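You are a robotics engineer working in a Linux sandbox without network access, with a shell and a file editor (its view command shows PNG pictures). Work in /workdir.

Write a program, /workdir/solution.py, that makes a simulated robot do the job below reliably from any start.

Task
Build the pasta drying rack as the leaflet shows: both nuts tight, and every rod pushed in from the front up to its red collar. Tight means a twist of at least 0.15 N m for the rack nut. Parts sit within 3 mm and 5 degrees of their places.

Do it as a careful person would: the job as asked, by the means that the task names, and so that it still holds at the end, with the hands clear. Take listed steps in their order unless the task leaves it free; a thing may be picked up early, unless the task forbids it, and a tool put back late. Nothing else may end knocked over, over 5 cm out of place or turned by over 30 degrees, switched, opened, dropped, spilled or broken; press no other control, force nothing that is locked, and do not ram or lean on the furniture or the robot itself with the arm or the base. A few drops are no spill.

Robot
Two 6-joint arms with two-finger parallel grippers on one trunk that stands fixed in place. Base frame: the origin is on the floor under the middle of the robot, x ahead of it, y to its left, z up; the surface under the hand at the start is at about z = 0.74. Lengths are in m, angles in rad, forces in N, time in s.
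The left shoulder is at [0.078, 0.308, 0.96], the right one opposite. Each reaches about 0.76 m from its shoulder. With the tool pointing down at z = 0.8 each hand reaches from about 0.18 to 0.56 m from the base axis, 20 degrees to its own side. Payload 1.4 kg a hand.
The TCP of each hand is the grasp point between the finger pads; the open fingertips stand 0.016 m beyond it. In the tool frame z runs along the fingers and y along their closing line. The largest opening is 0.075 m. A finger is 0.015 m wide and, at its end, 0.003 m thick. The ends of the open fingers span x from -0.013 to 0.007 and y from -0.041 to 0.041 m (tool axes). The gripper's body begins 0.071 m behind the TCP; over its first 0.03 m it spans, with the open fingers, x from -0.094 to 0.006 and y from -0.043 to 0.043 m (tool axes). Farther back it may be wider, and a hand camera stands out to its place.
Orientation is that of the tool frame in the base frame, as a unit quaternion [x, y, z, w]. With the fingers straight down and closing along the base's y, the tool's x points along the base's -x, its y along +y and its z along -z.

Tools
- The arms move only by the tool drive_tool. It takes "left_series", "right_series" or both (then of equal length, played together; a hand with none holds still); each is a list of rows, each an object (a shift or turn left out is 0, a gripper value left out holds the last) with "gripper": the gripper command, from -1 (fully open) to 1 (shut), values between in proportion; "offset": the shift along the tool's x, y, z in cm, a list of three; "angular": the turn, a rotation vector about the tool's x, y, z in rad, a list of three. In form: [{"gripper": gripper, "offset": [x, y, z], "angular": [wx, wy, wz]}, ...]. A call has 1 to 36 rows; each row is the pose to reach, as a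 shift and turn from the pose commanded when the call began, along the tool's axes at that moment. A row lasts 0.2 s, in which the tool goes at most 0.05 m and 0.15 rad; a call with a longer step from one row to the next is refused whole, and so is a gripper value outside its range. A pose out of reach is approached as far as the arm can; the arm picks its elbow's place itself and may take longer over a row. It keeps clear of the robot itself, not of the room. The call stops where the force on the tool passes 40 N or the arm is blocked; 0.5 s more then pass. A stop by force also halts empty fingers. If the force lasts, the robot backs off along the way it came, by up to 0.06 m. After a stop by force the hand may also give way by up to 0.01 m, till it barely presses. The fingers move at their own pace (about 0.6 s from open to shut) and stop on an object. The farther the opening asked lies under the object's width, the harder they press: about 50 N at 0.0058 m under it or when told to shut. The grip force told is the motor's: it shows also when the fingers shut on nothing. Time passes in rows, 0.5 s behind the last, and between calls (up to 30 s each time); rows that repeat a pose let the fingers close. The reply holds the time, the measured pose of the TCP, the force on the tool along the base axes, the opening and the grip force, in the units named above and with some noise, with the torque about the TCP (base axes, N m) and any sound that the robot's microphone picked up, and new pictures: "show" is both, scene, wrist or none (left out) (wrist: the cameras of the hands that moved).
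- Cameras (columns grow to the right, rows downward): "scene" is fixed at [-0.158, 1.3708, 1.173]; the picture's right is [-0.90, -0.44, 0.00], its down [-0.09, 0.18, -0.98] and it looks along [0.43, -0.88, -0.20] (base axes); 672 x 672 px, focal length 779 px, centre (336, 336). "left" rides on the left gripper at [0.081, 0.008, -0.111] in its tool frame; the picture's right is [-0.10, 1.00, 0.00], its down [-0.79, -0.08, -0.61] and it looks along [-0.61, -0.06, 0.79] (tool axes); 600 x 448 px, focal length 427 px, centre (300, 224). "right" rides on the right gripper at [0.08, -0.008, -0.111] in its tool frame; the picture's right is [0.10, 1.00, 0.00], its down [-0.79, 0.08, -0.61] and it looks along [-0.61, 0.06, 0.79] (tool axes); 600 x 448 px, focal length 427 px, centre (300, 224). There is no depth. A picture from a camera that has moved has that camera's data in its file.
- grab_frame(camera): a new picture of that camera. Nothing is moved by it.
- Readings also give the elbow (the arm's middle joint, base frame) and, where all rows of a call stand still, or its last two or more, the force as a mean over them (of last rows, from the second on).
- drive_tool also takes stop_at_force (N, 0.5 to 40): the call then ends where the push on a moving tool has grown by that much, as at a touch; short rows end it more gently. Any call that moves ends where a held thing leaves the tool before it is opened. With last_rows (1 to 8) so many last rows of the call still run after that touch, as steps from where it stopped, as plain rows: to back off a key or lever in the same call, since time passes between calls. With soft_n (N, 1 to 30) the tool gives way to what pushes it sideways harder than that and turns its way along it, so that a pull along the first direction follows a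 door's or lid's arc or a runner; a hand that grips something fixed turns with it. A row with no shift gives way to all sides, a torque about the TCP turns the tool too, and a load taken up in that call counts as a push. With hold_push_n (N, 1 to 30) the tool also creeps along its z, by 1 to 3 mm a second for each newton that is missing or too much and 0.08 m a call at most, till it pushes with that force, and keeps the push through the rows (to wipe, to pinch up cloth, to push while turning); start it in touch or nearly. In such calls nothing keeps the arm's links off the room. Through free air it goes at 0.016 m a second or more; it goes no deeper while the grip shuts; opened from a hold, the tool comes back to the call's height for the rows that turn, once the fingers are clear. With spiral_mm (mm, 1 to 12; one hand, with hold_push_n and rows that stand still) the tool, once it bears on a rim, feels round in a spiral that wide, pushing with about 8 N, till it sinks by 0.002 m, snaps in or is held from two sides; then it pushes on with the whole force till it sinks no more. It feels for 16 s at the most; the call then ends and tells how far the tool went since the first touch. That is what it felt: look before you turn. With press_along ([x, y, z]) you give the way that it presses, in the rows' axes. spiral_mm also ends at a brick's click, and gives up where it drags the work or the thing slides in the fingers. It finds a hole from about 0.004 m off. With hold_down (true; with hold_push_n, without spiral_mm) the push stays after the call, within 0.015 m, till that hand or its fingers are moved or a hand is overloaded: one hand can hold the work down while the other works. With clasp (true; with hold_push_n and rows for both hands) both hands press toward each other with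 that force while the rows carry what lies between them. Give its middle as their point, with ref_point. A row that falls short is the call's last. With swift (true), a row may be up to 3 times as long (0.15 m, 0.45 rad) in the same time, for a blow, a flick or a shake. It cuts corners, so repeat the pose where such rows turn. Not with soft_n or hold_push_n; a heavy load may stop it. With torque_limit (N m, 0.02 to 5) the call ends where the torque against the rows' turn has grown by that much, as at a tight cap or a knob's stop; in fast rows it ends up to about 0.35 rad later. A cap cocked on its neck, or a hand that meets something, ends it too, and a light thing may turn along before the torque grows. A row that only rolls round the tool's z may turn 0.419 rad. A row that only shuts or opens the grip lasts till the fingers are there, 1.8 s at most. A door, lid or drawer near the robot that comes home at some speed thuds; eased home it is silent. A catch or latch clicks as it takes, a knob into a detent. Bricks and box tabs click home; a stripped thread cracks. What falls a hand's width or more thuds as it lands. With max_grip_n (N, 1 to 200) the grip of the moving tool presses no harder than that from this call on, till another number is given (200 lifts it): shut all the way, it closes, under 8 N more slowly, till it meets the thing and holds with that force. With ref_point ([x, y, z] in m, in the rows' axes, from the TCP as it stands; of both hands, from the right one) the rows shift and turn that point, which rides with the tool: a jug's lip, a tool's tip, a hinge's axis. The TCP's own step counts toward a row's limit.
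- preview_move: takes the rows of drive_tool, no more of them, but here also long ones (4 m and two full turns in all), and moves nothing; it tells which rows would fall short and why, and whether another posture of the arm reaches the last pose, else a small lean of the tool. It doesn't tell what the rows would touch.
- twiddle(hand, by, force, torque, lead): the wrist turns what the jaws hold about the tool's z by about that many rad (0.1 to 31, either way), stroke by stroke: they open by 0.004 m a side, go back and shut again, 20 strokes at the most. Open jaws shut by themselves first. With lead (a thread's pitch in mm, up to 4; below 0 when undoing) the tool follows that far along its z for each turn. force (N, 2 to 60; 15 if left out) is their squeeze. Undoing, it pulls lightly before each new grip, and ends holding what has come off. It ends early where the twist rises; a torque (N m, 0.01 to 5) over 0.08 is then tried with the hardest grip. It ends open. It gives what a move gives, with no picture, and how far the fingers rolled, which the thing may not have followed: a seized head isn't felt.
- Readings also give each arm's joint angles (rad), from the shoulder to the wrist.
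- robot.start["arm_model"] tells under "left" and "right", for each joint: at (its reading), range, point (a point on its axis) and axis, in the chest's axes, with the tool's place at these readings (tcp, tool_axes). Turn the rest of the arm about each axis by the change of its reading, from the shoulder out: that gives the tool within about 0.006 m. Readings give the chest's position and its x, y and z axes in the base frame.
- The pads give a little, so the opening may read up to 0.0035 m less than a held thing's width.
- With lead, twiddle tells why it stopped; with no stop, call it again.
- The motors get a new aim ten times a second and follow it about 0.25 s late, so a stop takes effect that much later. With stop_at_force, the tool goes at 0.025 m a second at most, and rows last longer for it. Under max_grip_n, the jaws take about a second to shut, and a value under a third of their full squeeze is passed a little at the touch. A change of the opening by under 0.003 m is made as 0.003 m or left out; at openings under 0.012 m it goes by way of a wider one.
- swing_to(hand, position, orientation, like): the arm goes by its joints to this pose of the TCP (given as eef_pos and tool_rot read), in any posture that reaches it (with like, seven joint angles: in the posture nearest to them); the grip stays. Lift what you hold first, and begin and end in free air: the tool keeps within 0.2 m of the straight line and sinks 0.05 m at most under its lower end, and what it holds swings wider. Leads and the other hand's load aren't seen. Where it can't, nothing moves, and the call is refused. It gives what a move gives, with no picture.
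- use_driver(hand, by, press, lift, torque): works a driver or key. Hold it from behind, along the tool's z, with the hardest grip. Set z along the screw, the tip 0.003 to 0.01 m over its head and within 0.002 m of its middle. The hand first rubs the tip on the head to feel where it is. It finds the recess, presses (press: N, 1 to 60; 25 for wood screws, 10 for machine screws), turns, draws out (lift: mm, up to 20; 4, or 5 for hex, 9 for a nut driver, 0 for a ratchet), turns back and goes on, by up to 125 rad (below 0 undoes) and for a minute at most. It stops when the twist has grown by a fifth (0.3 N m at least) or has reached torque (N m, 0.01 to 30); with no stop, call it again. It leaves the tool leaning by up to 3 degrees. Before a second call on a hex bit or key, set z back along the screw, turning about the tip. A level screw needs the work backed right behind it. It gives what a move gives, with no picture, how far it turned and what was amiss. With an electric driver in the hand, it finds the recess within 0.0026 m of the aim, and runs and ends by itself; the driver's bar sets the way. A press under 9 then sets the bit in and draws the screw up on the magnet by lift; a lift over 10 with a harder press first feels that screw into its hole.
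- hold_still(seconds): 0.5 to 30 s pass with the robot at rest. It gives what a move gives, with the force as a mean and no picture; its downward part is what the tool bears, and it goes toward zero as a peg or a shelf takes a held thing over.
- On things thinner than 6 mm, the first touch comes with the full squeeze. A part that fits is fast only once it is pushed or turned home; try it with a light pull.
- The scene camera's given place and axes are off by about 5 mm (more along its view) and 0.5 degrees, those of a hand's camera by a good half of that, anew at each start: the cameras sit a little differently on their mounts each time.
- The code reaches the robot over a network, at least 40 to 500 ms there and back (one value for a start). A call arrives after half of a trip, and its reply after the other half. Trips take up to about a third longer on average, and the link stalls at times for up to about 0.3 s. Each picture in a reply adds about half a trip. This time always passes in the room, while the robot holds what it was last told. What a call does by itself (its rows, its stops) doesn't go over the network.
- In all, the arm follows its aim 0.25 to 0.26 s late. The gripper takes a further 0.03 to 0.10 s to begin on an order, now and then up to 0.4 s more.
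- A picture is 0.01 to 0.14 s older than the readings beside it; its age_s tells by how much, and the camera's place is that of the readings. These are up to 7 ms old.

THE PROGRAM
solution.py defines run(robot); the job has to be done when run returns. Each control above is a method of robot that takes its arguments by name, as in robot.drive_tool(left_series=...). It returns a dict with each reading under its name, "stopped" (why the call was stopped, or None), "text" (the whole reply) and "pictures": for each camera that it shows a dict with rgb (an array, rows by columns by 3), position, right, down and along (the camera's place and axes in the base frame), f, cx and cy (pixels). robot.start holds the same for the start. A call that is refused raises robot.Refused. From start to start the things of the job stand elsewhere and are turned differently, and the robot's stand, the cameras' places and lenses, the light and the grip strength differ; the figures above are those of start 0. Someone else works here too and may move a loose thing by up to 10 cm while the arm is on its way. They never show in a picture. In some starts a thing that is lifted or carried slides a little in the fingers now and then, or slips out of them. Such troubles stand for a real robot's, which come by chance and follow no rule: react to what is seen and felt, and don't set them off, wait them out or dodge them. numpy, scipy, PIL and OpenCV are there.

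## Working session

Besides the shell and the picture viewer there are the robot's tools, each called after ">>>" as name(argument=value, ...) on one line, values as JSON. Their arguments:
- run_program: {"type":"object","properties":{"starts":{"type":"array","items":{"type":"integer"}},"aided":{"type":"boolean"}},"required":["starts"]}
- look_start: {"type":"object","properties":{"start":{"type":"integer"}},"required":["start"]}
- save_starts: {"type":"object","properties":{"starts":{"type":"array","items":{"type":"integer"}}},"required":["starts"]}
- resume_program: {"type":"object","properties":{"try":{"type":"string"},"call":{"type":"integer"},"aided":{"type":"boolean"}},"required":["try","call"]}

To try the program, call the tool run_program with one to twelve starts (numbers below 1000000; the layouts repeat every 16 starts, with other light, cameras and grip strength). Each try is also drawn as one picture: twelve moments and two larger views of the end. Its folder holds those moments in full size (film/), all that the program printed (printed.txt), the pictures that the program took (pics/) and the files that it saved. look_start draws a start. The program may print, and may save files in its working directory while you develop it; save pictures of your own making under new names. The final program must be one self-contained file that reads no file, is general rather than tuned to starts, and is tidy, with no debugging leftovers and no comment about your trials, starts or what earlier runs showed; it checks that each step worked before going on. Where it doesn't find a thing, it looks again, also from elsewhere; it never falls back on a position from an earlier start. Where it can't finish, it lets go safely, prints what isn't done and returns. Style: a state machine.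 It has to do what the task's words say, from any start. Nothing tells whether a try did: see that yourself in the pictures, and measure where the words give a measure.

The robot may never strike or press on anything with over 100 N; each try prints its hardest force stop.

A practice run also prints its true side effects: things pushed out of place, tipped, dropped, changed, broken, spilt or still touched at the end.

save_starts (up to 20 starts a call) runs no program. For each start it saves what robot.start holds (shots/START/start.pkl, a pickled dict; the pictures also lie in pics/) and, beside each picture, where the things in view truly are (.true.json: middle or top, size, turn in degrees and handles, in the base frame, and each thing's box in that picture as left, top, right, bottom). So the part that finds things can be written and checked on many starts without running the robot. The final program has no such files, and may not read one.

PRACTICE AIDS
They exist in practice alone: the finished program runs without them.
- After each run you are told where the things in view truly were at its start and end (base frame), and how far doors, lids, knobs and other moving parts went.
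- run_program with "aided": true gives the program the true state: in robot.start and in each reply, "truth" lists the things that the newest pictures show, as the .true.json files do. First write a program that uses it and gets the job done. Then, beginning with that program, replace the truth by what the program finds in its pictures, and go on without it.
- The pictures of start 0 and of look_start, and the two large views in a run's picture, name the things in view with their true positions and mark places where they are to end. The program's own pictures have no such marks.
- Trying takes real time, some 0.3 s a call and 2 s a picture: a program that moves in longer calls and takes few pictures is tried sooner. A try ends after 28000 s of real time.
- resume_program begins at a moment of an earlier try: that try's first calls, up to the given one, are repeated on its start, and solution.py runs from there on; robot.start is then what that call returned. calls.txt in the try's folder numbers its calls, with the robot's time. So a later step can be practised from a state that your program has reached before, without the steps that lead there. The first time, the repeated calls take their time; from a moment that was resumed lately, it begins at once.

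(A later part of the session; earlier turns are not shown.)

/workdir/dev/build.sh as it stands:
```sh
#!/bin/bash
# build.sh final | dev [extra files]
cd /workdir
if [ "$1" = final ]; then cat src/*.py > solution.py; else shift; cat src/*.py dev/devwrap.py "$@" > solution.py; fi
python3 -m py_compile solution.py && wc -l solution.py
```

```bash
cd /workdir; cat src/70_job.py dev/x5.py dev/xl.py dev/hooks.py dev/devwrap.py
```

```text
# ---------------------------------------------------------------- the job

SLIDE = np.array([0.0003] * 3 + [0.004] * 3)
NUDGED = np.array([0.0002, 0.0002, 0, 0, 0, 0.001])


class Job(Bench):
    """The leaflet's steps as a state machine: each state does a piece of work and names the next state."""

    def survey(self):
        pictures = self.first_look()
        if self.base.frame is not None:
            frame = self.world.where(self.base)
            self.search(pictures, apply(frame, [(end * 0.33, out, 0) for end in (-1, 1) for out in (-0.04, 0.13)]))

    def final_grips(self, part, seat, way, grips, turns=(np.eye(4),)):
        """The grips (cost, arm, grip) in which a hand can bring the part to its seat along way and draw back."""
        finals = []
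        for arm, grip in itertools.product(self.arms, grips):
            space, costs = self.room(arm, grip.opening, ignore=[part]), []
            for symmetry in turns:
                tool = seat @ symmetry @ grip.frame
                found = self.reach(space, [tool, shifted(tool, -way), tool @ BACK], 0.003)
                costs += [found[1]] if found else []
            finals += [(grip.cost + min(costs), arm, grip)] if costs else []
        return finals

    def sight(self, arm, part, points, postures, elevation, facings):
        """Has the other hand and the room's camera look till the held part's place against the rack is sure."""
        world = self.world
        self.track("scene", {part: SLIDE, self.base: NUDGED})
        for count, facing in enumerate(facings):
            doubts = [norm(world.doubt(part, self.base, point)[:3]) for point in points]
            dbg('doubts', mm(doubts))
            if count and max(doubts) < 0.0008:
                break
            self.watch(arm.partner, points[int(np.argmax(doubts))], postures, elevation, facing=facing)
            if part.expected > 10 and part.share() < 0.45:
                self.track(arm.partner.side, {part: SLIDE})

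    def feed(self, arm, goal, way, point, limit, step=0.006):
        """Works the tool to goal along way, pushing harder while it does not get on. Returns what is left."""
        force, left = 0.0, np.inf
        while force <= limit:
            now = (goal[:3, 3] - arm.tool()[:3, 3]) @ way
            dbg('   feed left', mm(now), 'force', force, arm.force)
            if now < 0.0005:
                break
            force += 2.5 if now > left - 0.25 * step else 0
            left = now
            joints = arm.solve(shifted(goal, -way * max(0, left - step)), arm.joints, margin=0.01)
            if joints is None or arm.lean(joints, force * way, point, 2)["stopped"]:
                break
        return (goal[:3, 3] - arm.tool()[:3, 3]) @ way

    # ---- posts

    def socket(self, end):
        return self.world.where(self.base) @ pose((end * HALF_SPAN, 0, BASE_SIZE[2] / 2))

    def fit_post(self):
        world = self.world
        taken = [np.sign(post.frame[0, 3]) for post in self.posts if post.placed]
        loose = [post for post in self.posts if not post.placed]
        end = next(end for end in (1, -1) if end not in taken)
        post = min(loose, key=lambda post: norm(world.where(post)[:3, 3] - self.socket(end)[:3, 3]))
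        turns = symmetries_of("post")
        arm = self.fetch(post, self.final_grips(post, self.socket(end), -0.04 * EZ, grips_of("post"), turns))
        space = self.room(arm, arm.grip.opening)
        ways = [(self.reach(space, [self.socket(end) @ symmetry @ pose(height * EZ) @ inverse(post.frame)
                                    for height in (0, 0.035)], -0.005), symmetry) for symmetry in turns]
        (postures, _), symmetry = min((way for way in ways if way[0]), key=lambda way: way[0][1])

        def goal(height):
            return shifted(self.socket(end) @ symmetry, height * EZ) @ inverse(post.frame)

        def tip_miss():
            return apply(inverse(self.socket(end)) @ world.where(post), -TENON_LENGTH * EZ)

        self.make_room(arm, postures)
        self.go(arm, postures[1])
        self.check_hold(arm)
        arm.engaged = True
        rim = self.socket(end)[:3, 3] + 0.012 * EZ
        across = apply(self.socket(end), [(-end, 0.3, 0), (-0.3 * end, 1, 0), (-end, -0.5, 0)]) - rim
        self.sight(arm, post, [rim], postures, 35, across)
        for attempt in range(5):
            for _ in range(3):
                self.glide(arm, goal(TENON_LENGTH + 0.005), pace=0.3)
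                arm.settle(goal(TENON_LENGTH + 0.005), self.socket(end)[:3, 3] + 0.005 * EZ)
                self.track(arm.partner.side, {post: SLIDE / 2})
                dbg('post tip', mm(tip_miss()))
                if norm(tip_miss()[:2]) < 0.0012:
                    break
            left = self.feed(arm, goal(0), -EZ, self.socket(end)[:3, 3], 8)
            if left < 0.003:
                break
            self.track(arm.partner.side, {post: SLIDE * 3, self.base: NUDGED * 3})
            dbg('post stuck', mm(left), mm(tip_miss()))
        else:
            raise Setback("the post does not go into its socket")
        arm.lean(arm.joints, -12 * EZ, self.socket(end)[:3, 3])
        arm.lean(arm.joints, 0 * EZ)
        world.put(post, self.socket(end) @ symmetry, [0.0003, 0.0003, 0.0005, 0.01, 0.01, 0.01], self.base)
        self.let_go(arm, 0.06)
        for camera in (arm.partner.side, arm.side, "scene"):
            self.track(camera, {post: np.zeros(6), self.base: NUDGED})
        dbg('post in', mm(post.frame[:3, 3]), dg(rotvec(post.frame[:3, :3] @ symmetry[:3, :3].T)))
        post.placed = True

    # ---- beam

    def beam_seat(self):
        right, left = sorted((apply(self.world.where(post), POST_LENGTH * EZ) for post in self.posts),
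                             key=lambda top: top[1])
        return flat(*((left + right) / 2 + BEAM_SIZE[2] / 2 * EZ), heading(left - right))

    def fit_beam(self):
        world, beam = self.world, self.beam
        grips = [grip for grip in grips_of("beam") if grip.width == BEAM_SIZE[2]]
        arm = self.fetch(beam, self.final_grips(beam, self.beam_seat(), -0.06 * EZ, grips))

        def goal(height):
            return shifted(self.beam_seat(), height * EZ) @ inverse(beam.frame)

        def tips():
            return apply(self.beam_seat(), [(end * HALF_SPAN, 0, STUD_LENGTH - BEAM_SIZE[2] / 2) for end in (-1, 1)])

        def misses():
            return apply(world.where(beam), [(end * HALF_SPAN, 0, -BEAM_SIZE[2] / 2) for end in (-1, 1)]) - tips()

        postures = [arm.solve(goal(height)) for height in (0, STUD_LENGTH + 0.018)]
        self.make_room(arm, postures)
        self.go(arm, postures[1])
        self.check_hold(arm)
        arm.engaged = True
        self.sight(arm, beam, tips(), postures, 15, [None, -EX, arm.sign * -EY])
        for attempt in range(5):
            for _ in range(3):
                self.glide(arm, goal(STUD_LENGTH + 0.006), pace=0.3)
                arm.settle(goal(STUD_LENGTH + 0.006), square=0.006)
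                self.track(arm.partner.side, {beam: SLIDE / 2})
                self.track("scene", {})
                dbg('beam misses', mm(misses()).ravel())
                if np.linalg.norm(misses()[:, :2], axis=1).max() < 0.0016:
                    break
            left = self.feed(arm, goal(0), -EZ, None, 8)
            dbg('beam misses', mm(misses()).ravel())
            if left < 0.003:
                break
            self.track(arm.partner.side, {beam: SLIDE * 3, self.base: NUDGED * 3})
            dbg('beam stuck', mm(left), mm(misses()).ravel())
        else:
            raise Setback("the beam does not go over the studs")
        arm.lean(arm.joints, 0 * EZ)
        world.put(beam, self.beam_seat(), [0.001, 0.001, 0.0005, 0.01, 0.003, 0.004], self.base)
        self.let_go(arm, 0.06)
        for camera in (arm.partner.side, arm.side, "scene"):
            self.track(camera, {beam: np.zeros(6), self.base: NUDGED})
        dbg('beam on', mm(beam.frame[:3, 3]), dg(rotvec(beam.frame[:3, :3])))
        beam.placed = True

def dev_main(robot):
    job = Job(robot); job.survey(); dbg('missing', [p.kind for p in job.missing()]); dump_job(job, 'c%d' % robot.n)
    for step in (job.fit_post, job.fit_post, job.fit_beam):
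        dbg('=====', step.__name__, robot.n); step(); dump_job(job, 'c%d' % robot.n)
    job.world.look('scene'); truth_report(job, ('base', 'post', 'beam'))

def aim_camera(arm, target, azimuth, elevation, distance, below=10):
    """tool pose that puts the camera at azimuth/elevation (deg) from target"""
    way = np.array([np.cos(azimuth * DEG) * np.cos(elevation * DEG), np.sin(azimuth * DEG) * np.cos(elevation * DEG), np.sin(elevation * DEG)])
    axes = hand_axes(azimuth * DEG + np.pi, (90 - elevation + below - 37.7) * DEG)
    return pose(np.array(target) + distance * way - axes @ arm.camera_seat()[:3, 3], axes)
def watch(job, arm, target, azimuth, elevation=20, distance=0.22, below=10):
    best = None
    for da in (0, -10, 10, -20, 20, -35, 35, -50, 50):
        for de in (0, 10, -10, 20):
            for dd in (0, 0.04, 0.08, 0.13):
                q = arm.solve(aim_camera(arm, target, azimuth + da, elevation + de, distance + dd, below))
                cost = abs(da) / 20 + abs(de) / 15 + dd / 0.04
                if q is not None and (best is None or cost < best[0]) and Space(job.world, arm).gap(q) > 0.02: best = cost, q, (da, de, dd)
    dbg('watch', best and best[2])
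    job.go(arm, best[1]); return job.world.look(arm.side)
def hold(job, arm, part, spread=(0.001, 0.001, 0.001, 0.02, 0.02, 0.02)):
    job.world.put(part, job.world.where(part), np.array(spread), arm)
def tr(job, name):
    for t in job.robot.last.get('truth', []):
        if name in t['name']: dbg('   T', {k: v for k, v in t.items() if k not in ('box', 'size')})
def st(arm, tag=''):
    T = arm.tool(); dbg(tag, 'c%d' % arm.robot.n, arm.side, 'tcp', mm(T[:3, 3]), 'lag', mm(arm.command - arm.joints), 'F', arm.force, 'T', arm.torque, 'open', mm(arm.opening))

_update = World.update
_PICN = [0]
def draw_fit(world, picture, S=1):
    im = cv2.resize(np.clip(picture.image, 0, 255).astype(np.uint8), None, fx=S, fy=S, interpolation=cv2.INTER_CUBIC)
    cs, _ = cv2.findContours((picture.depth < 5).astype(np.uint8), cv2.RETR_LIST, cv2.CHAIN_APPROX_SIMPLE)
    cv2.drawContours(im, [c * S for c in cs], -1, (0, 120, 255), 1)
    frames = {part: world.where(part) for part in world.known()}
    for part in world.known():
        for pixels, depths, normals, shape, _ in world.edge_points(picture, part, frames):
            off, sc = picture.find_edges(pixels, depths, normals, shape, 3)
            for u, ok in zip(pixels, ((sc > 0.2) & (np.abs(off) < 1.5)).any(1)):
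                cv2.circle(im, tuple(np.round(((u + 0.5) * S - 0.5) * 16).astype(int).tolist()), int(10 * S), (0, 255, 0) if ok else (255, 0, 255), -1, cv2.LINE_AA, 4)
    return im
def _upd(self, picture):
    before = picture.frame.copy(); t0 = time.process_time()
    _update(self, picture)
    d = difference(picture.frame, before)
    agg = {}
    for p in self.known():
        if p.expected: agg.setdefault(p.kind, []).append('%d/%d' % (p.matched, p.expected))
    _PICN[0] += 1
    dbg('  pic %d c%d %s jump %s %s %.1fs' % (_PICN[0], self.robot.n, picture.camera, mm(d[:3]), dg(d[3:]), time.process_time() - t0), ' '.join(k + ':' + ','.join(v) for k, v in agg.items()))
    os.makedirs('fit', exist_ok=True); cv2.imwrite('fit/%03d.jpg' % _PICN[0], draw_fit(self, picture)[..., ::-1], [cv2.IMWRITE_JPEG_QUALITY, 92])
World.update = _upd
def truth_report(job, kinds=None):
    names = {'base': 'rack base', 'beam': 'rack beam', 'post': 'rack post', 'nut': 'rack nut', 'rod': 'drying rod', 'rest': 'post rest'}
    tr = job.robot.last.get('truth', [])
    for p in job.world.known():
        if kinds and p.kind not in kinds: continue
        T = job.world.where(p); c = apply(T, {'post': (0, 0, 0.104), 'nut': (0, 0, 0.01)}.get(p.kind, (0, 0, 0)))
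        cand = [t for t in tr if t['name'] == names[p.kind]]
        if cand:
            t = min(cand, key=lambda t: norm(c - t['centre']))
            dbg('   truth', p.kind, t['centre'], t['yaw'], t['tilt'], 'est-true', mm(c - t['centre']), 'yaw', dg(heading(T[:3, 0])))
        else: dbg('   est', p.kind, c)


# ---------------------------------------------------------------- DEV ONLY
import pickle, os, sys, traceback, time
np.set_printoptions(precision=4, suppress=True, linewidth=170)
_LOG = []
def dbg(*a):
    with open('dbg.txt', 'a') as f: print(*a, file=f)
def mm(v): return (np.asarray(v) * 1000).round(1)
def dg(v): return np.degrees(v).round(2)
class Rec:
    def __init__(s, r):
        s._r = r; s.Refused = r.Refused; s.start = r.start; s.n = 0; s.last = r.start; s.truth = {}
        _LOG.append(('start', None, s._pack(r.start)))
    def _pack(s, rep):
        for t in rep.get('truth', []): s.truth.setdefault(t['name'], [])
        out = dict(rep)
        out['pictures'] = {c: dict(p, rgb=cv2.imencode('.png', p['rgb'], [cv2.IMWRITE_PNG_COMPRESSION, 1])[1]) for c, p in rep.get('pictures', {}).items()}
        return out
    def __getattr__(s, name):
        if name.startswith('_'): raise AttributeError(name)
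        def f(**kw):
            rep = getattr(s._r, name)(**kw); s.n += 1; s.last = rep
            _LOG.append((name, kw, s._pack(rep)))
            head = rep['text'].split('clock:')[0].strip()
            if name != 'grab_frame' and (rep.get('stopped') or head or 'sound' in rep['text']):
                dbg('   [call %d %s t=%s] stopped=%s | %s | %s' % (s.n, name, rep.get('clock'), rep.get('stopped'), head, [l for l in rep['text'].split('\n') if 'sound' in l]))
            return rep
        return f
    def __getstate__(s): return {'n': s.n}
    def __setstate__(s, d): s.__dict__.update(d)
def dump_job(job, name):
    class P(pickle.Pickler):
        def reducer_override(self, o):
            if isinstance(o, type) and o.__name__ in globals() and globals()[o.__name__] is o: return getattr, (_NS(), o.__name__)
            if isinstance(o, _NS): return __import__, ('_solns',)
            return NotImplemented
    with open('%s.job' % name, 'wb') as f: P(f).dump(job)
class _NS: pass
def load_job(path, robot):
    import types
    m = types.ModuleType('_solns'); m.__dict__.update(globals()); sys.modules['_solns'] = m
    job = pickle.load(open(path, 'rb')); robot.n = job.robot.n
    job.robot = job.world.robot = robot
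    for side, arm in job.world.arms.items(): arm.robot = robot; arm.errors = job.world.state[job.world.blocks[side]]
    return job
_run = globals().get('run')
def run(robot):
    r = Rec(robot); t0 = time.time()
    try: (globals().get('dev_main') or _run)(r)
    except Exception: dbg(traceback.format_exc()); print(traceback.format_exc()[-600:])
    finally:
        pickle.dump(_LOG, open('log.pkl', 'wb')); dbg('real s', round(time.time() - t0), 'calls', r.n)
```

```bash
cd /workdir; cat src/40_world.py src/50_space.py
```

```text
# ---------------------------------------------------------------- the filter

class Part:
    """frame is relative to parent: None (the world), an arm's tool or another part."""

    def __init__(self, kind, block):
        self.kind, self.block, self.shapes = kind, block, shapes_of(kind)
        self.solids = [shape for shape in self.shapes if shape.half is not None]
        self.cloud = np.vstack([np.zeros(3)] + [apply(shape.frame, shape.cloud()) for shape in self.solids])
        self.parent = self.frame = None
        self.expected = self.matched = 0
        self.placed = False

    def share(self):
        """How much of the outline that the last picture should have shown was found."""
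        return self.matched / (self.expected + 4)


class World:
    """One Kalman filter over the errors of arms and cameras and the poses of the parts."""
    COUNTS = {"base": 1, "beam": 1, "rest": 1, "post": 2, "nut": 2, "rod": len(HOLES), "fingers": 1}

    def __init__(self, robot):
        self.robot = robot
        size = len(Arm.ERROR_MEAN)
        self.blocks = {"left": slice(0, size), "right": slice(size, 2 * size), "scene": slice(2 * size, 2 * size + 6)}
        kinds = [kind for kind, count in self.COUNTS.items() for _ in range(count)]
        self.parts = [Part(kind, slice(2 * size + 6 * i, 2 * size + 6 * i + 6)) for i, kind in enumerate(kinds, 1)]
        self.state = np.r_[Arm.ERROR_MEAN, Arm.ERROR_MEAN, np.zeros(6 + 6 * len(kinds))]
        self.cover = np.diag(np.r_[Arm.ERROR_SPREAD, Arm.ERROR_SPREAD, 0.006, 0.006, 0.012, [0.01] * 3,
                                   np.full(6 * len(kinds), 0.01)] ** 2)
        self.arms = {side: Arm(robot, side, self.state[self.blocks[side]]) for side in SIDES}
        for side, other in (SIDES, SIDES[::-1]):
            self.arms[side].partner = self.arms[other]
        self.first_belief = self.state.copy(), self.cover.copy()
        self.casts = {camera: Picture(camera, data).colour_cast() for camera, data in robot.start["pictures"].items()}

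    def all(self, kind):
        return [part for part in self.parts if part.kind == kind]

    def known(self):
        return [part for part in self.parts if part.frame is not None]

    def where(self, thing):
        if thing is None:
            return np.eye(4)
        if isinstance(thing, Arm):
            return thing.tool()
        return self.where(thing.parent) @ thing.frame @ nudge(self.state[thing.block])

    def sensitivity(self, thing):
        """The thing's twist for a change in each entry of the state."""
        if isinstance(thing, Part):
            result = self.sensitivity(thing.parent)
            result[:, thing.block] = adjoint(self.where(thing))
            return result
        result = np.zeros((6, len(self.state)))
        if thing is not None:
            result[:, self.blocks[thing.side]] = thing.sensitivity(thing.joints, thing.play)
        return result

    def doubt(self, thing, other, point):
        """Standard deviations (world axes) of the place and turn of thing, at a point, against other."""
        slopes = adjoint(pose(-np.asarray(point))) @ (self.sensitivity(thing) - self.sensitivity(other))
        return np.sqrt(np.diag(slopes @ self.cover @ slopes.T))

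    def put(self, part, frame, spread, parent=None):
        """Starts a part afresh at a world pose, with standard deviations along and about the world's axes."""
        part.parent, part.frame = parent, inverse(self.where(parent)) @ frame
        self.cover[part.block] = self.cover[:, part.block] = 0
        self.loosen(part, np.maximum(spread, 2e-5))

    def loosen(self, part, spread):
        axes = np.kron(np.eye(2), self.where(part)[:3, :3].T) * spread
        self.cover[part.block, part.block] += axes @ axes.T

    def relabel(self, part, symmetry):
        """Describes the part by another of its symmetric poses."""
        axes = np.kron(np.eye(2), symmetry[:3, :3].T)
        part.frame = part.frame @ symmetry
        self.cover[part.block] = axes @ self.cover[part.block]
        self.cover[:, part.block] = self.cover[:, part.block] @ axes.T

    def forget(self, part):
        for child in self.known():
            if child.parent is part:
                self.forget(child)
        part.parent = part.frame = None

    def age(self):
        """Slop is forgotten as the joints move."""
        for side, arm in self.arms.items():
            index = np.arange(len(self.state))[self.blocks[side]][Arm.SLOP]
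            keep = np.exp(-arm.travel / 0.15)
            self.state[index] *= keep
            self.cover[index] *= keep[:, None]
            self.cover[:, index] *= keep
            self.cover[index, index] += (1 - keep ** 2) * Arm.ERROR_SPREAD[Arm.SLOP] ** 2
            arm.travel[:] = 0

    def locate(self, picture):
        """Sets the picture's camera pose from the state and returns its sensitivity."""
        arm, block = self.arms.get(picture.camera), self.blocks[picture.camera]
        result = np.zeros((6, len(self.state)))
        if arm:
            picture.frame = arm.true(*picture.posture)[0] @ arm.camera_seat()
            result[:, block] = arm.sensitivity(*picture.posture)
        else:
            picture.frame = picture.told @ nudge(self.state[block])
        result[:, block.stop - 6:block.stop] = adjoint(picture.frame)
        return result

    def grab(self, camera):
        picture = Picture(camera, self.robot.grab_frame(camera=camera)["pictures"][camera], self.casts[camera])
        arm = self.arms.get(camera)
        if arm:
            joints = arm.solve(picture.told @ inverse(arm.seat), arm.joints, arm.nominal, margin=-0.1)
            arm.note(arm.joints if joints is None else joints)
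            picture.posture = arm.joints, arm.play
        self.age()
        self.locate(picture)
        self.mask(picture)
        return picture

    def mask(self, picture):
        hulls = [apply(solid.frame, corners(-solid.half, solid.half)) for solid in ROBOT_STAND]
        for side, arm in self.arms.items():
            pieces = arm.hulls()
            hulls += [apply(frame, hull.points) for frame, hull in (pieces[:7] if side == picture.camera else pieces)]
        picture.mask_out(hulls)

    def look(self, camera):
        picture = self.grab(camera)
        self.update(picture)
        return picture

    def edge_points(self, picture, part, frames):
        """For each of the part's shapes: pixels, depths, normals and twist slopes of its visible outline."""
        eye, to_camera = picture.frame[:3, 3], inverse(picture.frame)
        for shape in part.shapes:
            frame = frames[part] @ shape.frame
            pieces = shape.outline(apply(inverse(frame), eye)) if shape.kind else []
            if not pieces:
                continue
            points, along, out = (np.vstack(column) for column in zip(*pieces))
            points, along, out = apply(frame, points), along @ frame[:3, :3].T, out @ frame[:3, :3].T
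            seen = apply(to_camera, points)
            keep = picture.is_free(picture.project(seen), seen[:, 2])
            for other, other_frame in frames.items():
                for solid in other.solids if keep.any() and self.may_hide(other_frame, other, eye, points) else ():
                    if solid is not shape and (shape.outer or other is not part):
                        local = inverse(other_frame @ solid.frame)
                        keep &= ~solid.hides(apply(local, eye), apply(local, points))
            if keep.any():
                points, seen = points[keep], seen[keep]
                plane = cross(points - eye, along[keep])
                plane *= np.sign((plane * out[keep]).sum(1))[:, None]
                size = np.linalg.norm((plane @ picture.frame[:3, :2]), axis=1, keepdims=True) + 1e-12
                slope = plane / size * picture.focal / seen[:, 2:]
                yield (picture.project(seen), seen[:, 2], plane @ picture.frame[:3, :2] / size, shape,
                       np.hstack([slope, cross(points, slope)]))

    @staticmethod
    def may_hide(frame, part, eye, points):
        rays = unit(points - eye)
        way = frame[:3, 3] - eye
        return (way @ way - (rays @ way) ** 2).min() < (part.cloud ** 2).sum(1).max() * 1.1

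    def fit(self, pictures, parts, cover, live, prior=None, widest=60, worth=1.0):
        """Moves the state so that the outlines fit the pictures, narrowing the search as it firms up.

        The cameras of live pictures move with the state. Returns the new covariance."""
        prior, weight = self.state.copy() if prior is None else prior, np.linalg.inv(cover)
        reaches, system, finished = {}, weight, False
        while not finished:
            cameras = [self.locate(picture) if live else 0 for picture in pictures]
            frames = {part: self.where(part) for part in self.known()}
            found = []
            for part, (picture, camera) in itertools.product(parts, zip(pictures, cameras)):
                edges = list(self.edge_points(picture, part, frames))
                if not edges:
                    continue
                relative = self.sensitivity(part) - camera
                slopes = np.vstack([edge[4] for edge in edges])
                blur = np.sqrt(((slopes @ (relative @ cover @ relative.T)) * slopes).sum(1))
                reach = reaches.setdefault((part, picture), float(np.clip(3 * np.percentile(blur, 90), 4, widest)))
                offsets, scores = (np.vstack(column) for column in zip(*(
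                    picture.find_edges(*edge[:4], int(np.ceil(reach))) for edge in edges)))
                found.append((part, reach, relative, slopes, offsets, scores))
            finished = all(entry[1] <= 3 for entry in found)
            step = np.zeros(len(prior))
            for share in np.geomspace(0.6, 0.22, 5):
                system, pull = weight.copy(), weight @ (prior - self.state)
                for part in parts:
                    part.expected = part.matched = 0
                for part, reach, relative, slopes, offsets, scores in found:
                    width, rows = max(0.8, share * reach), np.arange(len(slopes))
                    misses = offsets - (slopes @ (relative @ step))[:, None]
                    trust = scores / (1 + (misses / width) ** 2) ** 2
                    best = trust.argmax(1)
                    part.expected += len(rows)
                    part.matched += int(((scores > 0.2) & (np.abs(misses) < 1.5)).any(1).sum())
                    weighted = slopes.T * trust[rows, best] / max(1.0, width) ** 2 / (1 + len(rows) / 60)
                    system += relative.T @ (weighted @ slopes) @ relative
                    pull += relative.T @ (weighted @ offsets[rows, best])
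                step = np.linalg.solve(system, pull)
            self.state += step
            reaches = {key: max(3, 0.6 * reach) for key, reach in reaches.items()}
        cover = np.linalg.inv(weight + worth * (system - weight))
        return (cover + cover.T) / 2

    def update(self, picture):
        """Takes in a new picture. If it fits badly, a much less certain arm is tried as well."""
        parts, prior, results = self.known(), self.state.copy(), []
        for slack in (0, 0.012):
            self.state[:], cover = prior, self.cover.copy()
            if picture.camera in self.arms:
                index = np.arange(len(prior))[self.blocks[picture.camera]][Arm.SLOP]
                cover[index, index] += slack ** 2
            cover = self.fit([picture], parts, cover, True)
            counts = np.array([(part.matched, part.expected) for part in parts]).reshape(-1, 2)
            results.append((counts[:, 0].sum() * (0.9 if slack else 1), self.state.copy(), cover, counts))
            if counts[:, 0].sum() >= 0.75 * counts[:, 1].sum() or picture.camera not in self.arms:
                break
        _, self.state[:], self.cover, counts = max(results, key=lambda result: result[0])
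        for part, count in zip(parts, counts):
            part.matched, part.expected = count
        self.absorb()
        self.locate(picture)

    def fit_seat(self, arm, pictures):
        """Corrects the seat of a hand's camera by where the open fingers show in its pictures."""
        fingers, picture = self.all("fingers")[0], self.grab(arm.side)
        picture.image = np.max([picture.image] + [other.image for other in pictures], 0)
        picture.mask_out([])
        self.put(fingers, arm.tool(), [0.0004] * 3 + [0.003] * 3, arm)
        self.cover = self.fit([picture], [fingers], self.cover, True, widest=25)
        dbg('seat', arm.side, mm(arm.errors[22:]), fingers.matched, fingers.expected)
        self.state[fingers.block] = 0
        self.forget(fingers)
        self.first_belief = self.state.copy(), self.cover.copy()

    def calibrate(self, pictures, widest):
        """Fits the arms, the cameras and the parts on the table to all pictures at once, from the first belief on."""
        prior, self.cover = self.first_belief[0], self.first_belief[1].copy()
        for part in self.known():
            self.put(part, self.where(part), [0.03, 0.03, 0.0002, 0.001, 0.001, 0.1])
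        self.cover = self.fit(pictures, self.known(), self.cover, True, prior, widest, 0.1)
        self.absorb()
        for picture in pictures:
            self.locate(picture)

    def recover(self, picture, part):
        """Seeks a part that fits badly farther off, and moves it there if it then fits well."""
        frame, cover, counts = part.frame, self.cover.copy(), (part.matched, part.expected)
        before, held = part.share(), isinstance(part.parent, Arm)
        for size in (0.003, 0.008):
            spread = size * np.array([1, 1, 1, 15, 15, 15] if held else [1, 1, 0, 0, 0, 10])
            self.put(part, self.where(part), spread, part.parent)
            self.cover = self.fit([picture], [part], self.cover, False)
            self.absorb()
            if part.share() > max(0.5, before + 0.2) and part.matched > counts[0]:
                dbg('recovered', part.kind, mm((inverse(frame) @ part.frame)[:3, 3]), dg(rotvec((inverse(frame) @ part.frame)[:3, :3])), before, part.share())
                self.loosen(part, np.minimum(spread, [0.001] * 3 + [0.01] * 3))
                return
            part.frame, self.cover, (part.matched, part.expected) = frame, cover.copy(), counts

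    def absorb(self):
        for part in self.known():
            part.frame = part.frame @ nudge(self.state[part.block])
            self.state[part.block] = 0

    def trial(self, part, frame, spread, pictures):
        """Puts a part at a guessed pose and fits it alone. Returns the share of its outline that is found."""
        self.put(part, frame, spread)
        self.fit(pictures, [part], self.cover, False)
        self.absorb()
        return part.share()
# ---------------------------------------------------------------- free space

class Space:
    """What an arm, with whatever it carries, has to keep clear of."""

    def __init__(self, world, arm, ignore=(), carried=None, opening=None, partner_at=None):
        self.arm, self.opening = arm, opening
        if carried is None:
            carried = [(part, part.frame) for part in world.known() if part.parent is arm]
        self.carried = carried
        self.locals = np.array([inverse(solid.frame) for solid in ROBOT_STAND])
        self.halves = np.array([solid.half for solid in ROBOT_STAND])
        self.cloud = STAND_CLOUD
        self.partner_hulls = arm.partner.hulls(partner_at)
        self.partner_cloud = np.vstack([apply(frame, hull.skin) for frame, hull in self.partner_hulls])
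        for part in world.known():
            if part not in ignore and part not in dict(carried):
                moves = part.parent is arm.partner and partner_at is not None
                self.add(part, self.partner_hulls[-1][0] @ part.frame if moves else world.where(part))

    def add(self, part, frame):
        self.locals = np.vstack([self.locals, [inverse(frame @ solid.frame) for solid in part.solids]])
        self.halves = np.vstack([self.halves, [solid.half for solid in part.solids]])
        self.cloud = np.vstack([self.cloud, apply(frame, part.cloud)])

    def gap_of(self, points):
        local = points @ self.locals[:, :3, :3].transpose(0, 2, 1) + self.locals[:, None, :3, 3]
        return min((np.abs(local) - self.halves[:, None]).max(2).min(), points[:, 2].min() - TABLE)

    def in_sight(self, eye, target):
        ray = np.linspace(eye, target + 0.035 * unit(eye - target), 40)
        return self.gap_of(ray) > 0.004 and all(hull.distance(apply(inverse(frame), ray)) > 0.008
                                                for frame, hull in self.partner_hulls)

    def partner_gap(self, postures):
        return min(hull.distance(apply(inverse(frame), self.partner_cloud))
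                   for joints in postures for frame, hull in self.arm.hulls(joints, self.opening))

    def gap(self, joints):
        """The least distance between the arm or its load and anything else."""
        hulls = self.arm.hulls(joints, self.opening)
        gaps = [self.gap_of(np.vstack([apply(frame, hull.points) for frame, hull in hulls[:8] + hulls[9:]]))]
        for frame, hull in hulls:
            local = inverse(frame)
            gaps += [hull.distance(apply(local, self.cloud)), hull.distance(apply(local, self.partner_cloud)) - 0.01]
        gaps.append(hulls[8][1].distance(apply(inverse(hulls[8][0]) @ hulls[-1][0], hulls[-1][1].points)))
        for part, grip in self.carried:
            frame = hulls[-1][0] @ grip
            points = apply(frame, part.cloud)
            gaps.append(self.gap_of(points))
            gaps += [hull.distance(apply(inverse(link), points)) for link, hull in hulls[8:10]]
            for solid in part.solids:
                local = inverse(frame @ solid.frame)
                gaps += [solid.distance(apply(local, self.cloud)).min(),
                         solid.distance(apply(local, self.partner_cloud)).min() - 0.01]
        return min(gaps)

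    def straight(self, start, end, margin):
        count = int(np.abs(end - start).max() / 0.04) + 2
        path = np.linspace(start, end, count)
        order = sorted(range(1, count), key=lambda i: -(i & -i))
        return list(path[1:]) if all(self.gap(path[i]) > margin for i in order) else None

    def route(self, end, margin=0.015):
        """A joint path from the arm's place to end, by way of other postures if need be, or None."""
        arm, start = self.arm, self.arm.joints
        margin = min(margin, 0.8 * self.gap(start) - 0.001, 0.8 * self.gap(end) - 0.001)
        path = self.straight(start, end, margin)
        if path or self.gap(end) < -0.003:
            return path if self.gap(end) >= -0.003 else None
        random = np.random.default_rng(0)
        trees = [[(start, [])], [(end, [])]]
        for count in range(600):
            grown, other = trees[count % 2], trees[1 - count % 2]
            joints, way = grown[random.integers(len(grown)) if count > 40 else 0]
            shift = random.normal(0, 0.04, 3) + [-0.03, 0, 0.04]
            step = np.linalg.lstsq(arm.jacobian(joints), np.r_[shift, random.normal(0, 0.1, 3)], rcond=0.05)[0]
            via = np.clip(joints + step * min(1, 0.6 / np.abs(step).max()), *(arm.limits + [0.04, -0.04]).T)
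            leg = self.gap(via) > margin and self.straight(joints, via, margin)
            if not leg:
                continue
            grown.append((via, way + leg))
            goal, back = min(other, key=lambda node: norm(node[0] - via) + 0.02 * len(node[1]))
            bridge = self.straight(via, goal, margin)
            if bridge:
                path = [grown[0][0]] + way + leg + bridge[:-1] + back[::-1] + [other[0][0]]
                return (path if count % 2 == 0 else path[::-1])[1:]
        return None


# ---------------------------------------------------------------- finding things

class Map:
    """What several pictures agree on, seen from above."""
    CELL, LOW, SHAPE = 0.0025, np.array([0.12, -0.7]), (280, 600)

    def __init__(self, pictures):
        self.pictures = pictures
        self.cells = np.moveaxis(np.indices(self.SHAPE), 0, -1) * self.CELL + self.LOW
        self.layers = {}

    def evidence(self, kind, height):
        """From -1 (no picture shows the material there) to nearly 1 (many do)."""
        if (kind, height) not in self.layers:
            points = np.dstack([self.cells, np.full(self.SHAPE, height)])
            total, count = -0.3, 0.3
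            for picture in self.pictures:
                seen = apply(inverse(picture.frame), points)
                pixels = picture.project(seen)
                share = picture.is_free(pixels, seen[..., 2]) * (0.6 if picture.camera == "scene" else 1)
                total = total + share * (2 * picture.sample(pixels, likeness(picture.image, kind)) - 1)
                count = count + share
            self.layers[kind, height] = (total / count).astype(np.float32)
        return self.layers[kind, height]

    def views(self, places):
        """How many of the hands' pictures show these places on the table."""
        count = np.zeros(len(places))
        for picture, corner in itertools.product(self.pictures, corners((-0.04, -0.04, TABLE), (0.04, 0.04, TABLE))):
            seen = apply(inverse(picture.frame), np.c_[places, np.zeros(len(places))] + corner)
            count += picture.is_free(picture.project(seen), seen[:, 2]) * (seen[:, 2] < 0.55) / 8
        return count

    def read(self, layer, places):
        cells = ((places - self.LOW) / self.CELL)[..., ::-1].astype(np.float32)
        return cv2.remap(layer, cells.reshape(len(cells), -1, 2), None, cv2.INTER_LINEAR).reshape(places.shape[:-1])

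    def spots(self, layer, radius, least):
        """The middles of small patches, best first."""
        smooth = cv2.GaussianBlur(layer, (0, 0), radius / self.CELL / 2)
        peaks = (smooth >= cv2.dilate(smooth, np.ones((11, 11), np.uint8))) & (smooth > least)
        return self.cells[peaks][np.argsort(-smooth[peaks])][:20]

    def bar(self, layer, length, width, places=None, ahead=0.0):
        """Score, place and yaw of the best fitting rectangle; its middle lies ahead of the place."""
        if places is None:
            places = self.cells[::2, ::2][cv2.blur(layer, (3, 3))[::2, ::2] > 0]
        if not len(places):
            return -1.0, None, None
        along = np.linspace(-0.47, 0.47, 16) * length
        inside = [(x, y * width) for x in along for y in (-0.35, 0, 0.35)]
        around = [(x, y * (width / 2 + 0.011)) for x in along for y in (-1, 1)]
        around += [(x * (length / 2 + out), y * width) for x in (-1, 1) for out in (0.008, 0.018) for y in (-0.3, 0.3)]
        offsets, best = np.array(inside + around) + [ahead, 0], (-1.0, None, None)
        for yaw in np.arange(0, 360 if ahead else 180, 2) * DEG:
            values = self.read(layer, places[:30000, None] + offsets @ turn(yaw * EZ)[:2, :2].T)
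            scores = values[:, :len(inside)].mean(1) - values[:, len(inside):].mean(1)
            if scores.max() > best[0]:
                best = float(scores.max()), places[scores.argmax()], yaw
        return best
```

```bash
cd /workdir; dev/build.sh dev dev/hooks.py dev/xl.py dev/x5.py
```

```text
1778 solution.py
```

>>> run_program(starts=[0,14,5,3], aided=true)

```text
start 0: the program ran to its end; ended at 369 s after 168 calls; force stops 0; side effects: none; picture: runs/012_start0/film.png
truly, at the start (base frame, m): rack base middle [0.381, -0.014, 0.754], turned 89.0 degrees; rack post middle [0.501, 0.163, 0.87], turned -69.0 degrees; rack post middle [0.567, -0.005, 0.87], turned -69.0 degrees; rack beam middle [0.259, 0.018, 0.752], turned -95.0 degrees; drying rod middle [0.492, 0.373, 0.759], turned -105.0 degrees; drying rod middle [0.483, 0.339, 0.759], turned -105.0 degrees; drying rod middle [0.475, 0.308, 0.759], turned -105.0 degrees; drying rod middle [0.466, 0.276, 0.759], turned -105.0 degrees; drying rod middle [0.433, -0.31, 0.759], turned -105.0 degrees; drying rod middle [0.425, -0.342, 0.759], turned -105.0 degrees; drying rod middle [0.416, -0.374, 0.759], turned -105.0 degrees; drying rod middle [0.407, -0.406, 0.759], turned -105.0 degrees; drying rod middle [0.398, -0.439, 0.759], turned -105.0 degrees; rack nut middle [0.253, 0.316, 0.75], turned -93.0 degrees; rod cradle middle [0.479, 0.324, 0.75], turned -105.0 degrees; rod cradle middle [0.416, -0.374, 0.75], turned -105.0 degrees
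truly, at the end (base frame, m): rack base middle [0.381, -0.014, 0.754], turned 89.0 degrees; rack post middle [0.383, 0.172, 0.872], turned -90.0 degrees; rack post middle [0.379, -0.2, 0.872], turned -1.0 degrees; rack beam middle [0.381, -0.014, 0.97], turned -91.0 degrees; drying rod middle [0.492, 0.373, 0.759], turned -105.0 degrees; drying rod middle [0.483, 0.339, 0.759], turned -105.0 degrees; drying rod middle [0.475, 0.308, 0.759], turned -105.0 degrees; drying rod middle [0.466, 0.276, 0.759], turned -105.0 degrees; drying rod middle [0.433, -0.31, 0.759], turned -105.0 degrees; drying rod middle [0.425, -0.342, 0.759], turned -105.0 degrees; drying rod middle [0.416, -0.374, 0.759], turned -105.0 degrees; drying rod middle [0.407, -0.406, 0.759], turned -105.0 degrees; drying rod middle [0.398, -0.439, 0.759], turned -105.0 degrees; rack nut middle [0.253, 0.316, 0.75], turned -93.0 degrees; post rest middle [0.534, 0.079, 0.753], turned -69.0 degrees; rod cradle middle [0.479, 0.324, 0.75], turned -105.0 degrees

start 14: the program ran to its end; ended at 323 s after 161 calls; force stops 0; side effects: none; picture: runs/012_start14/film.png
truly, at the start (base frame, m): rack base middle [0.498, 0.167, 0.754], turned -91.0 degrees; rack post middle [0.649, 0.161, 0.87], turned -96.0 degrees; rack post middle [0.631, -0.018, 0.87], turned -96.0 degrees; rack beam middle [0.337, 0.121, 0.752], turned -97.0 degrees; drying rod middle [0.541, 0.564, 0.759], turned -82.0 degrees; drying rod middle [0.545, 0.53, 0.759], turned -82.0 degrees; drying rod middle [0.55, 0.497, 0.759], turned -82.0 degrees; drying rod middle [0.554, 0.464, 0.759], turned -82.0 degrees; drying rod middle [0.574, -0.164, 0.759], turned -111.0 degrees; drying rod middle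 [0.562, -0.195, 0.759], turned -111.0 degrees; drying rod middle [0.55, -0.226, 0.759], turned -111.0 degrees; drying rod middle [0.538, -0.256, 0.759], turned -111.0 degrees; drying rod middle [0.526, -0.288, 0.759], turned -111.0 degrees; rack nut middle [0.386, 0.42, 0.75], turned -89.0 degrees; rack nut middle [0.41, -0.14, 0.75], turned -98.0 degrees; post rest middle [0.64, 0.071, 0.753], turned -96.0 degrees
truly, at the end (base frame, m): rack base middle [0.497, 0.167, 0.754], turned -91.0 degrees; rack post middle [0.501, 0.353, 0.872], turned -91.0 degrees; rack post middle [0.493, -0.019, 0.872], turned -1.0 degrees; rack beam middle [0.497, 0.167, 0.97], turned 89.0 degrees; drying rod middle [0.541, 0.564, 0.759], turned -82.0 degrees; drying rod middle [0.545, 0.53, 0.759], turned -82.0 degrees; drying rod middle [0.55, 0.497, 0.759], turned -82.0 degrees; drying rod middle [0.554, 0.464, 0.759], turned -82.0 degrees; drying rod middle [0.574, -0.164, 0.759], turned -111.0 degrees; drying rod middle [0.562, -0.195, 0.759], turned -111.0 degrees; drying rod middle [0.55, -0.226, 0.759], turned -111.0 degrees; drying rod middle [0.538, -0.256, 0.759], turned -111.0 degrees; drying rod middle [0.526, -0.288, 0.759], turned -111.0 degrees; rack nut middle [0.386, 0.42, 0.75], turned -89.0 degrees; post rest middle [0.64, 0.071, 0.753], turned -96.0 degrees; rod cradle middle [0.547, 0.514, 0.75], turned -82.0 degrees

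start 5: the program ran to its end; ended at 364 s after 177 calls; force stops 0; side effects: none; picture: runs/012_start5/film.png
truly, at the start (base frame, m): rack base middle [0.368, 0.14, 0.754], turned -90.0 degrees; rack post middle [0.587, 0.223, 0.87], turned -107.0 degrees; rack post middle [0.534, 0.051, 0.87], turned -107.0 degrees; rack beam middle [0.243, 0.123, 0.752], turned -100.0 degrees; drying rod middle [0.369, 0.548, 0.759], turned -79.0 degrees; drying rod middle [0.376, 0.514, 0.759], turned -79.0 degrees; drying rod middle [0.382, 0.482, 0.759], turned -79.0 degrees; drying rod middle [0.388, 0.449, 0.759], turned -79.0 degrees; drying rod middle [0.439, -0.142, 0.759], turned -106.0 degrees; drying rod middle [0.43, -0.173, 0.759], turned -106.0 degrees; drying rod middle [0.421, -0.205, 0.759], turned -106.0 degrees; drying rod middle [0.413, -0.237, 0.759], turned -106.0 degrees; drying rod middle [0.403, -0.27, 0.759], turned -106.0 degrees; rack nut middle [0.198, 0.451, 0.75], turned -92.0 degrees; rack nut middle [0.251, -0.18, 0.75], turned -77.0 degrees; rod cradle middle [0.421, -0.206, 0.75], turned -106.0 degrees
truly, at the end (base frame, m): rack base middle [0.368, 0.14, 0.754], turned -90.0 degrees; rack post middle [0.368, 0.326, 0.872], turned -90.0 degrees; rack post middle [0.367, -0.046, 0.872], turned 180.0 degrees; rack beam middle [0.368, 0.14, 0.97], turned -90.0 degrees; drying rod middle [0.369, 0.548, 0.759], turned -79.0 degrees; drying rod middle [0.376, 0.514, 0.759], turned -79.0 degrees; drying rod middle [0.382, 0.482, 0.759], turned -79.0 degrees; drying rod middle [0.388, 0.449, 0.759], turned -79.0 degrees; drying rod middle [0.439, -0.142, 0.759], turned -106.0 degrees; drying rod middle [0.43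, -0.173, 0.759], turned -106.0 degrees; drying rod middle [0.421, -0.205, 0.759], turned -106.0 degrees; drying rod middle [0.413, -0.237, 0.759], turned -106.0 degrees; drying rod middle [0.403, -0.27, 0.759], turned -106.0 degrees; rack nut middle [0.198, 0.451, 0.75], turned -92.0 degrees; rack nut middle [0.251, -0.18, 0.75], turned -77.0 degrees; rod cradle middle [0.379, 0.498, 0.75], turned -79.0 degrees

start 3: the program ran to its end; ended at 433 s after 191 calls; force stops 0; side effects: none; picture: runs/012_start3/film.png
truly, at the start (base frame, m): rack base middle [0.475, 0.031, 0.754], turned -89.0 degrees; rack post middle [0.674, 0.164, 0.87], turned -108.0 degrees; rack post middle [0.62, -0.007, 0.87], turned -108.0 degrees; rack beam middle [0.368, 0.031, 0.752], turned -85.0 degrees; drying rod middle [0.548, 0.418, 0.759], turned -90.0 degrees; drying rod middle [0.548, 0.384, 0.759], turned -90.0 degrees; drying rod middle [0.548, 0.351, 0.759], turned -90.0 degrees; drying rod middle [0.548, 0.318, 0.759], turned -90.0 degrees; drying rod middle [0.487, -0.255, 0.759], turned -82.0 degrees; drying rod middle [0.492, -0.288, 0.759], turned -82.0 degrees; drying rod middle [0.496, -0.321, 0.759], turned -82.0 degrees; drying rod middle [0.501, -0.353, 0.759], turned -82.0 degrees; drying rod middle [0.505, -0.387, 0.759], turned -82.0 degrees; rack nut middle [0.329, 0.3, 0.75], turned -79.0 degrees; rack nut middle [0.313, -0.265, 0.75], turned -97.0 degrees; rod cradle middle [0.496, -0.321, 0.75], turned -82.0 degrees
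truly, at the end (base frame, m): rack base middle [0.475, 0.031, 0.754], turned -89.0 degrees; rack post middle [0.473, 0.217, 0.872], turned -89.0 degrees; rack post middle [0.477, -0.155, 0.872], turned -179.0 degrees; rack beam middle [0.476, 0.031, 0.97], turned -89.0 degrees; drying rod middle [0.548, 0.418, 0.759], turned -90.0 degrees; drying rod middle [0.548, 0.384, 0.759], turned -90.0 degrees; drying rod middle [0.548, 0.351, 0.759], turned -90.0 degrees; drying rod middle [0.548, 0.318, 0.759], turned -90.0 degrees; drying rod middle [0.487, -0.255, 0.759], turned -82.0 degrees; drying rod middle [0.492, -0.288, 0.759], turned -82.0 degrees; drying rod middle [0.496, -0.321, 0.759], turned -82.0 degrees; drying rod middle [0.501, -0.353, 0.759], turned -82.0 degrees; drying rod middle [0.505, -0.387, 0.759], turned -82.0 degrees; rack nut middle [0.329, 0.3, 0.75], turned -79.0 degrees; rack nut middle [0.313, -0.265, 0.75], turned -97.0 degrees; post rest middle [0.646, 0.079, 0.753], turned -108.0 degrees
```

View /workdir/runs/012_start0/film.png

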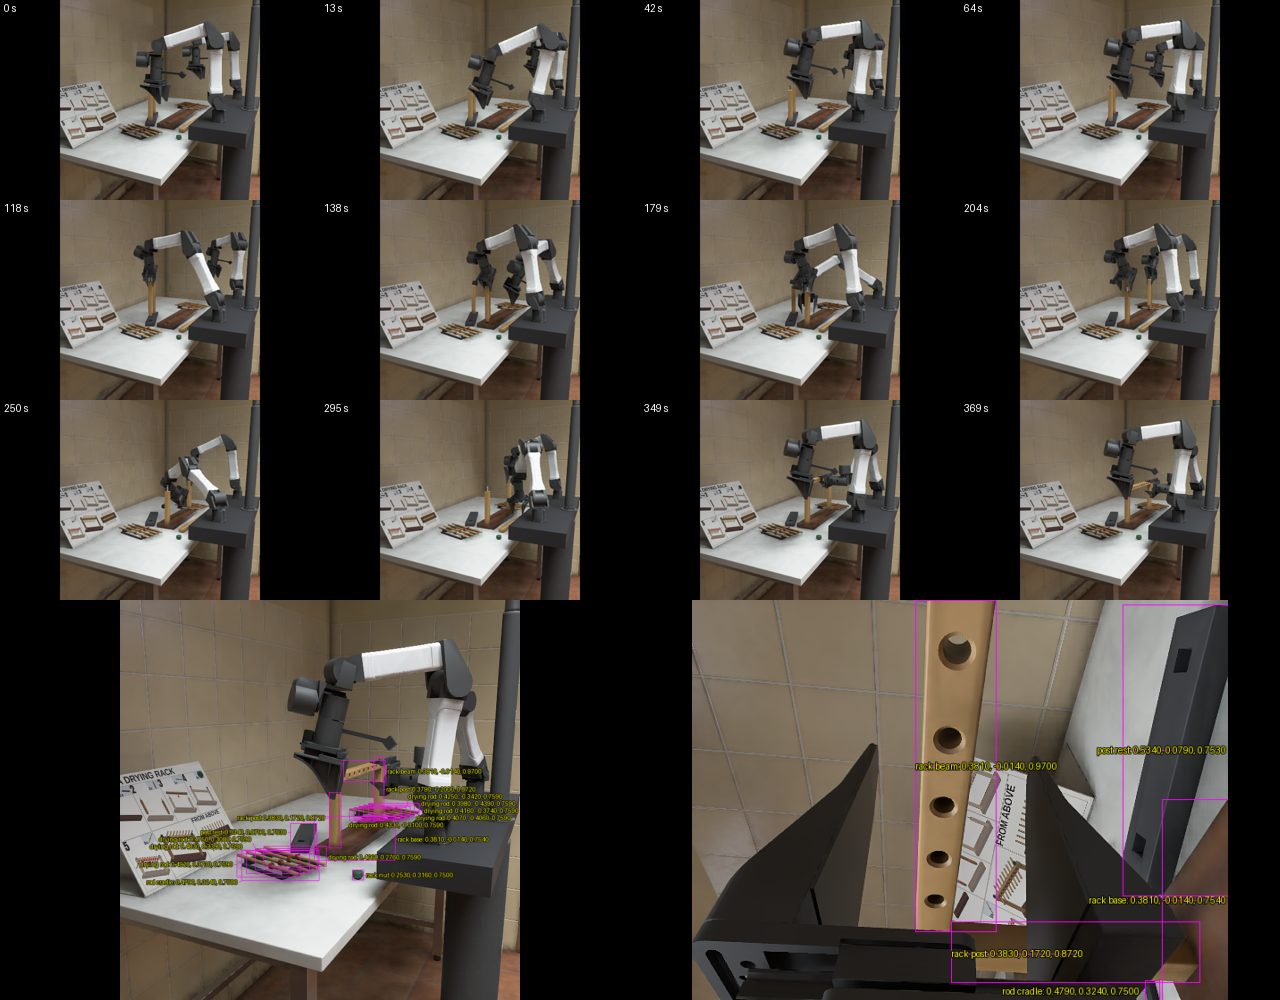

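```bash
cd /workdir; for s in 0 3; do echo == $s; grep -v '^  pic\|feed left\|admit' runs/012_start$s/dbg.txt | cut -c1-150 | head -70; done; ls runs/012_start*/*.job
```

```text
== 0
seat left [ 0.3  4.9 -0.6 -2.8  0.3  1.4] 68 72
seat right [ 1.5 -0.1 -0.9 -3.4  1.9  2. ] 69 72
base 1.0441594123840332 [ 0.37 -0.04]
missing []
===== fit_post 39
fetch post left cost 0.00 [  0.   0. 170.]
confirm post 45 46
confirm post 45 47
grasp post left width 25.5 miss [-0.9  0.3 -0.2]
doubts [1.7]
doubts [1.3]
doubts [0.8]
recovered post [ 0.5 -0.2  0.2] [ 0.05  0.12 -0.18] 0.391304347826087 0.6376811594202898
post tip [-0.4  0.8  4.6]
post in [186.1  -0.   14.3] [-0.22  0.16  0.12]
===== fit_post 78
fetch post right cost 0.20 [  0.   0. 165.]
confirm post 43 43
confirm post 32 32
grasp post right width 25.5 miss [-1.4 -0.4  0.4]
doubts [1.9]
doubts [1.6]
doubts [0.9]
post tip [-0.7  1.5  3.9]
post tip [ 0.1 -0.1  4.6]
post in [-186.    -0.    14.3] [-0.01 -0.17 -0.09]
===== fit_beam 119
hand-over options 10 8 140 [5.2, 7.44, 3.2, 6.68, 4.78, 4.06, 5.67, 7.04]
hand-over options 9 3 151 [5.8, 3.8, 7.84]
hand-over options 20 8 91 [5.4, 5.92, 6.41, 3.85, 4.09, 5.26, 8.66, 6.15]
hand-over options 19 8 136 [5.12, 5.99, 5.68, 5.88, 3.36, 6.86, 4.53, 6.63]
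fetch beam left cost 0.36 [40.  0.  8.]
confirm beam 55 67
confirm beam 43 55
grasp beam left width 30.0 miss [-1.   0.6  0.1]
confirm beam 59 69
confirm beam 55 62
grasp beam right width 24.0 miss [-1.2 -0.2 -0.3]
doubts [2.4 2.1]
doubts [2.4 2.1]
doubts [2.4 2.1]
beam misses [ 0.3 -0.   4.5 -0.2 -0.   6.3]
beam misses [  0.3  -0.3 -36.2   1.6  -0.4 -35.3]
beam on [ -0.2   0.  216.6] [ 0.02 -0.35  0.03]
   truth base [0.381, -0.014, 0.754] 89.0 0 est-true [ 4.8  0.6 -0.1] yaw 89.32
   truth beam [0.381, -0.014, 0.97] -91.0 0 est-true [4.8 0.5 0.7] yaw 89.36
   truth post [0.383, 0.172, 0.872] -90.0 0 est-true [4.8 0.9 0.3] yaw -90.52
   truth post [0.379, -0.2, 0.872] -1.0 0 est-true [4.4 0.  0.3] yaw 89.27
real s 330 calls 168
== 3
seat left [-0.5  0.4 -8.2  0.1 -0.3  0.9] 68 72
seat right [ 1.7  1.6 -0.6 -3.2  0.3 -4. ] 69 72
base 1.4644365310668945 [0.465 0.03 ]
missing []
===== fit_post 39
fetch post left cost 1.82 [  0.   0. 160.]
confirm post 33 38
confirm post 34 39
grasp post left width 25.3 miss [ 0.1 -0.2  0.4]
doubts [2.1]
doubts [1.5]
doubts [1.3]
recovered post [-0.3  0.4  2.8] [-0.16  0.4   0.08] 0.35294117647058826 0.6274509803921569
post tip [0.9 2.2 2.8]
post tip [-0.9  3.8  3.2]
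post tip [-0.4  0.2  4.7]
post in [186.    0.   14.2] [-0.01 -0.04 -0.1 ]
===== fit_post 94
fetch post left cost 0.76 [  0.   0. 160.]
confirm post 16 21
confirm post 34 39
grasp post left width 25.3 miss [ 0.1 -0.3  1. ]
doubts [2.4]
doubts [1.4]
doubts [0.9]
post tip [0.3 0.3 4.7]
post in [-185.9   -0.1   14. ] [-0.18  0.1   0.03]
===== fit_beam 132
hand-over options 28 8 80 [2.9, 3.3, 4.33, 5.68, 2.78, 2.89, 5.13, 3.38]
hand-over options 27 8 85 [7.07, 6.33, 5.69, 2.75, 3.11, 3.57, 5.14, 4.85]
hand-over options 30 8 79 [6.32, 6.77, 6.6, 7.42, 4.38, 1.69, 2.91, 3.67]
hand-over options 22 8 30 [4.81, 5.05, 3.93, 4.85, 3.52, 4.71, 5.16, 6.57]
fetch beam right cost 0.36 [40.  0.  8.]
confirm beam 67 67
confirm beam 60 60
grasp beam right width 29.9 miss [-0.7  0.5  1.7]
confirm beam 35 37
confirm beam 26 29
grasp beam left width 24.0 miss [-0.8  1.2  0.4]
doubts [2.1 1.8]
doubts [1.3 1.5]
doubts [1.3 1.5]
beam misses [-0.5  0.6  5.2 -0.8  0.6  5.9]
beam misses [  0.4   0.2 -37.1   0.1   0.2 -34.3]
beam on [ -0.1  -0.3 216.8] [ 0.03 -0.04 -0.09]
   truth base [0.475, 0.031, 0.754] -89.0 0 est-true [3.8 3.4 0.2] yaw 90.99
   truth beam [0.476, 0.031, 0.97] -89.0 0 est-true [3.1 3.4 0.9] yaw 90.9
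   truth post [0.477, -0.155, 0.872] -179.0 0 est-true [5.  3.4 0.5] yaw -88.97
   truth post [0.473, 0.217, 0.872] -89.0 0 est-true [2.7 3.3 0.4] yaw 0.92
real s 329 calls 191
runs/012_start0/c119.job
runs/012_start0/c167.job
runs/012_start0/c39.job
runs/012_start0/c78.job
runs/012_start14/c116.job
runs/012_start14/c160.job
runs/012_start14/c39.job
runs/012_start14/c83.job
runs/012_start3/c132.job
runs/012_start3/c190.job
runs/012_start3/c39.job
runs/012_start3/c94.job
runs/012_start5/c117.job
runs/012_start5/c176.job
runs/012_start5/c39.job
runs/012_start5/c78.job
```

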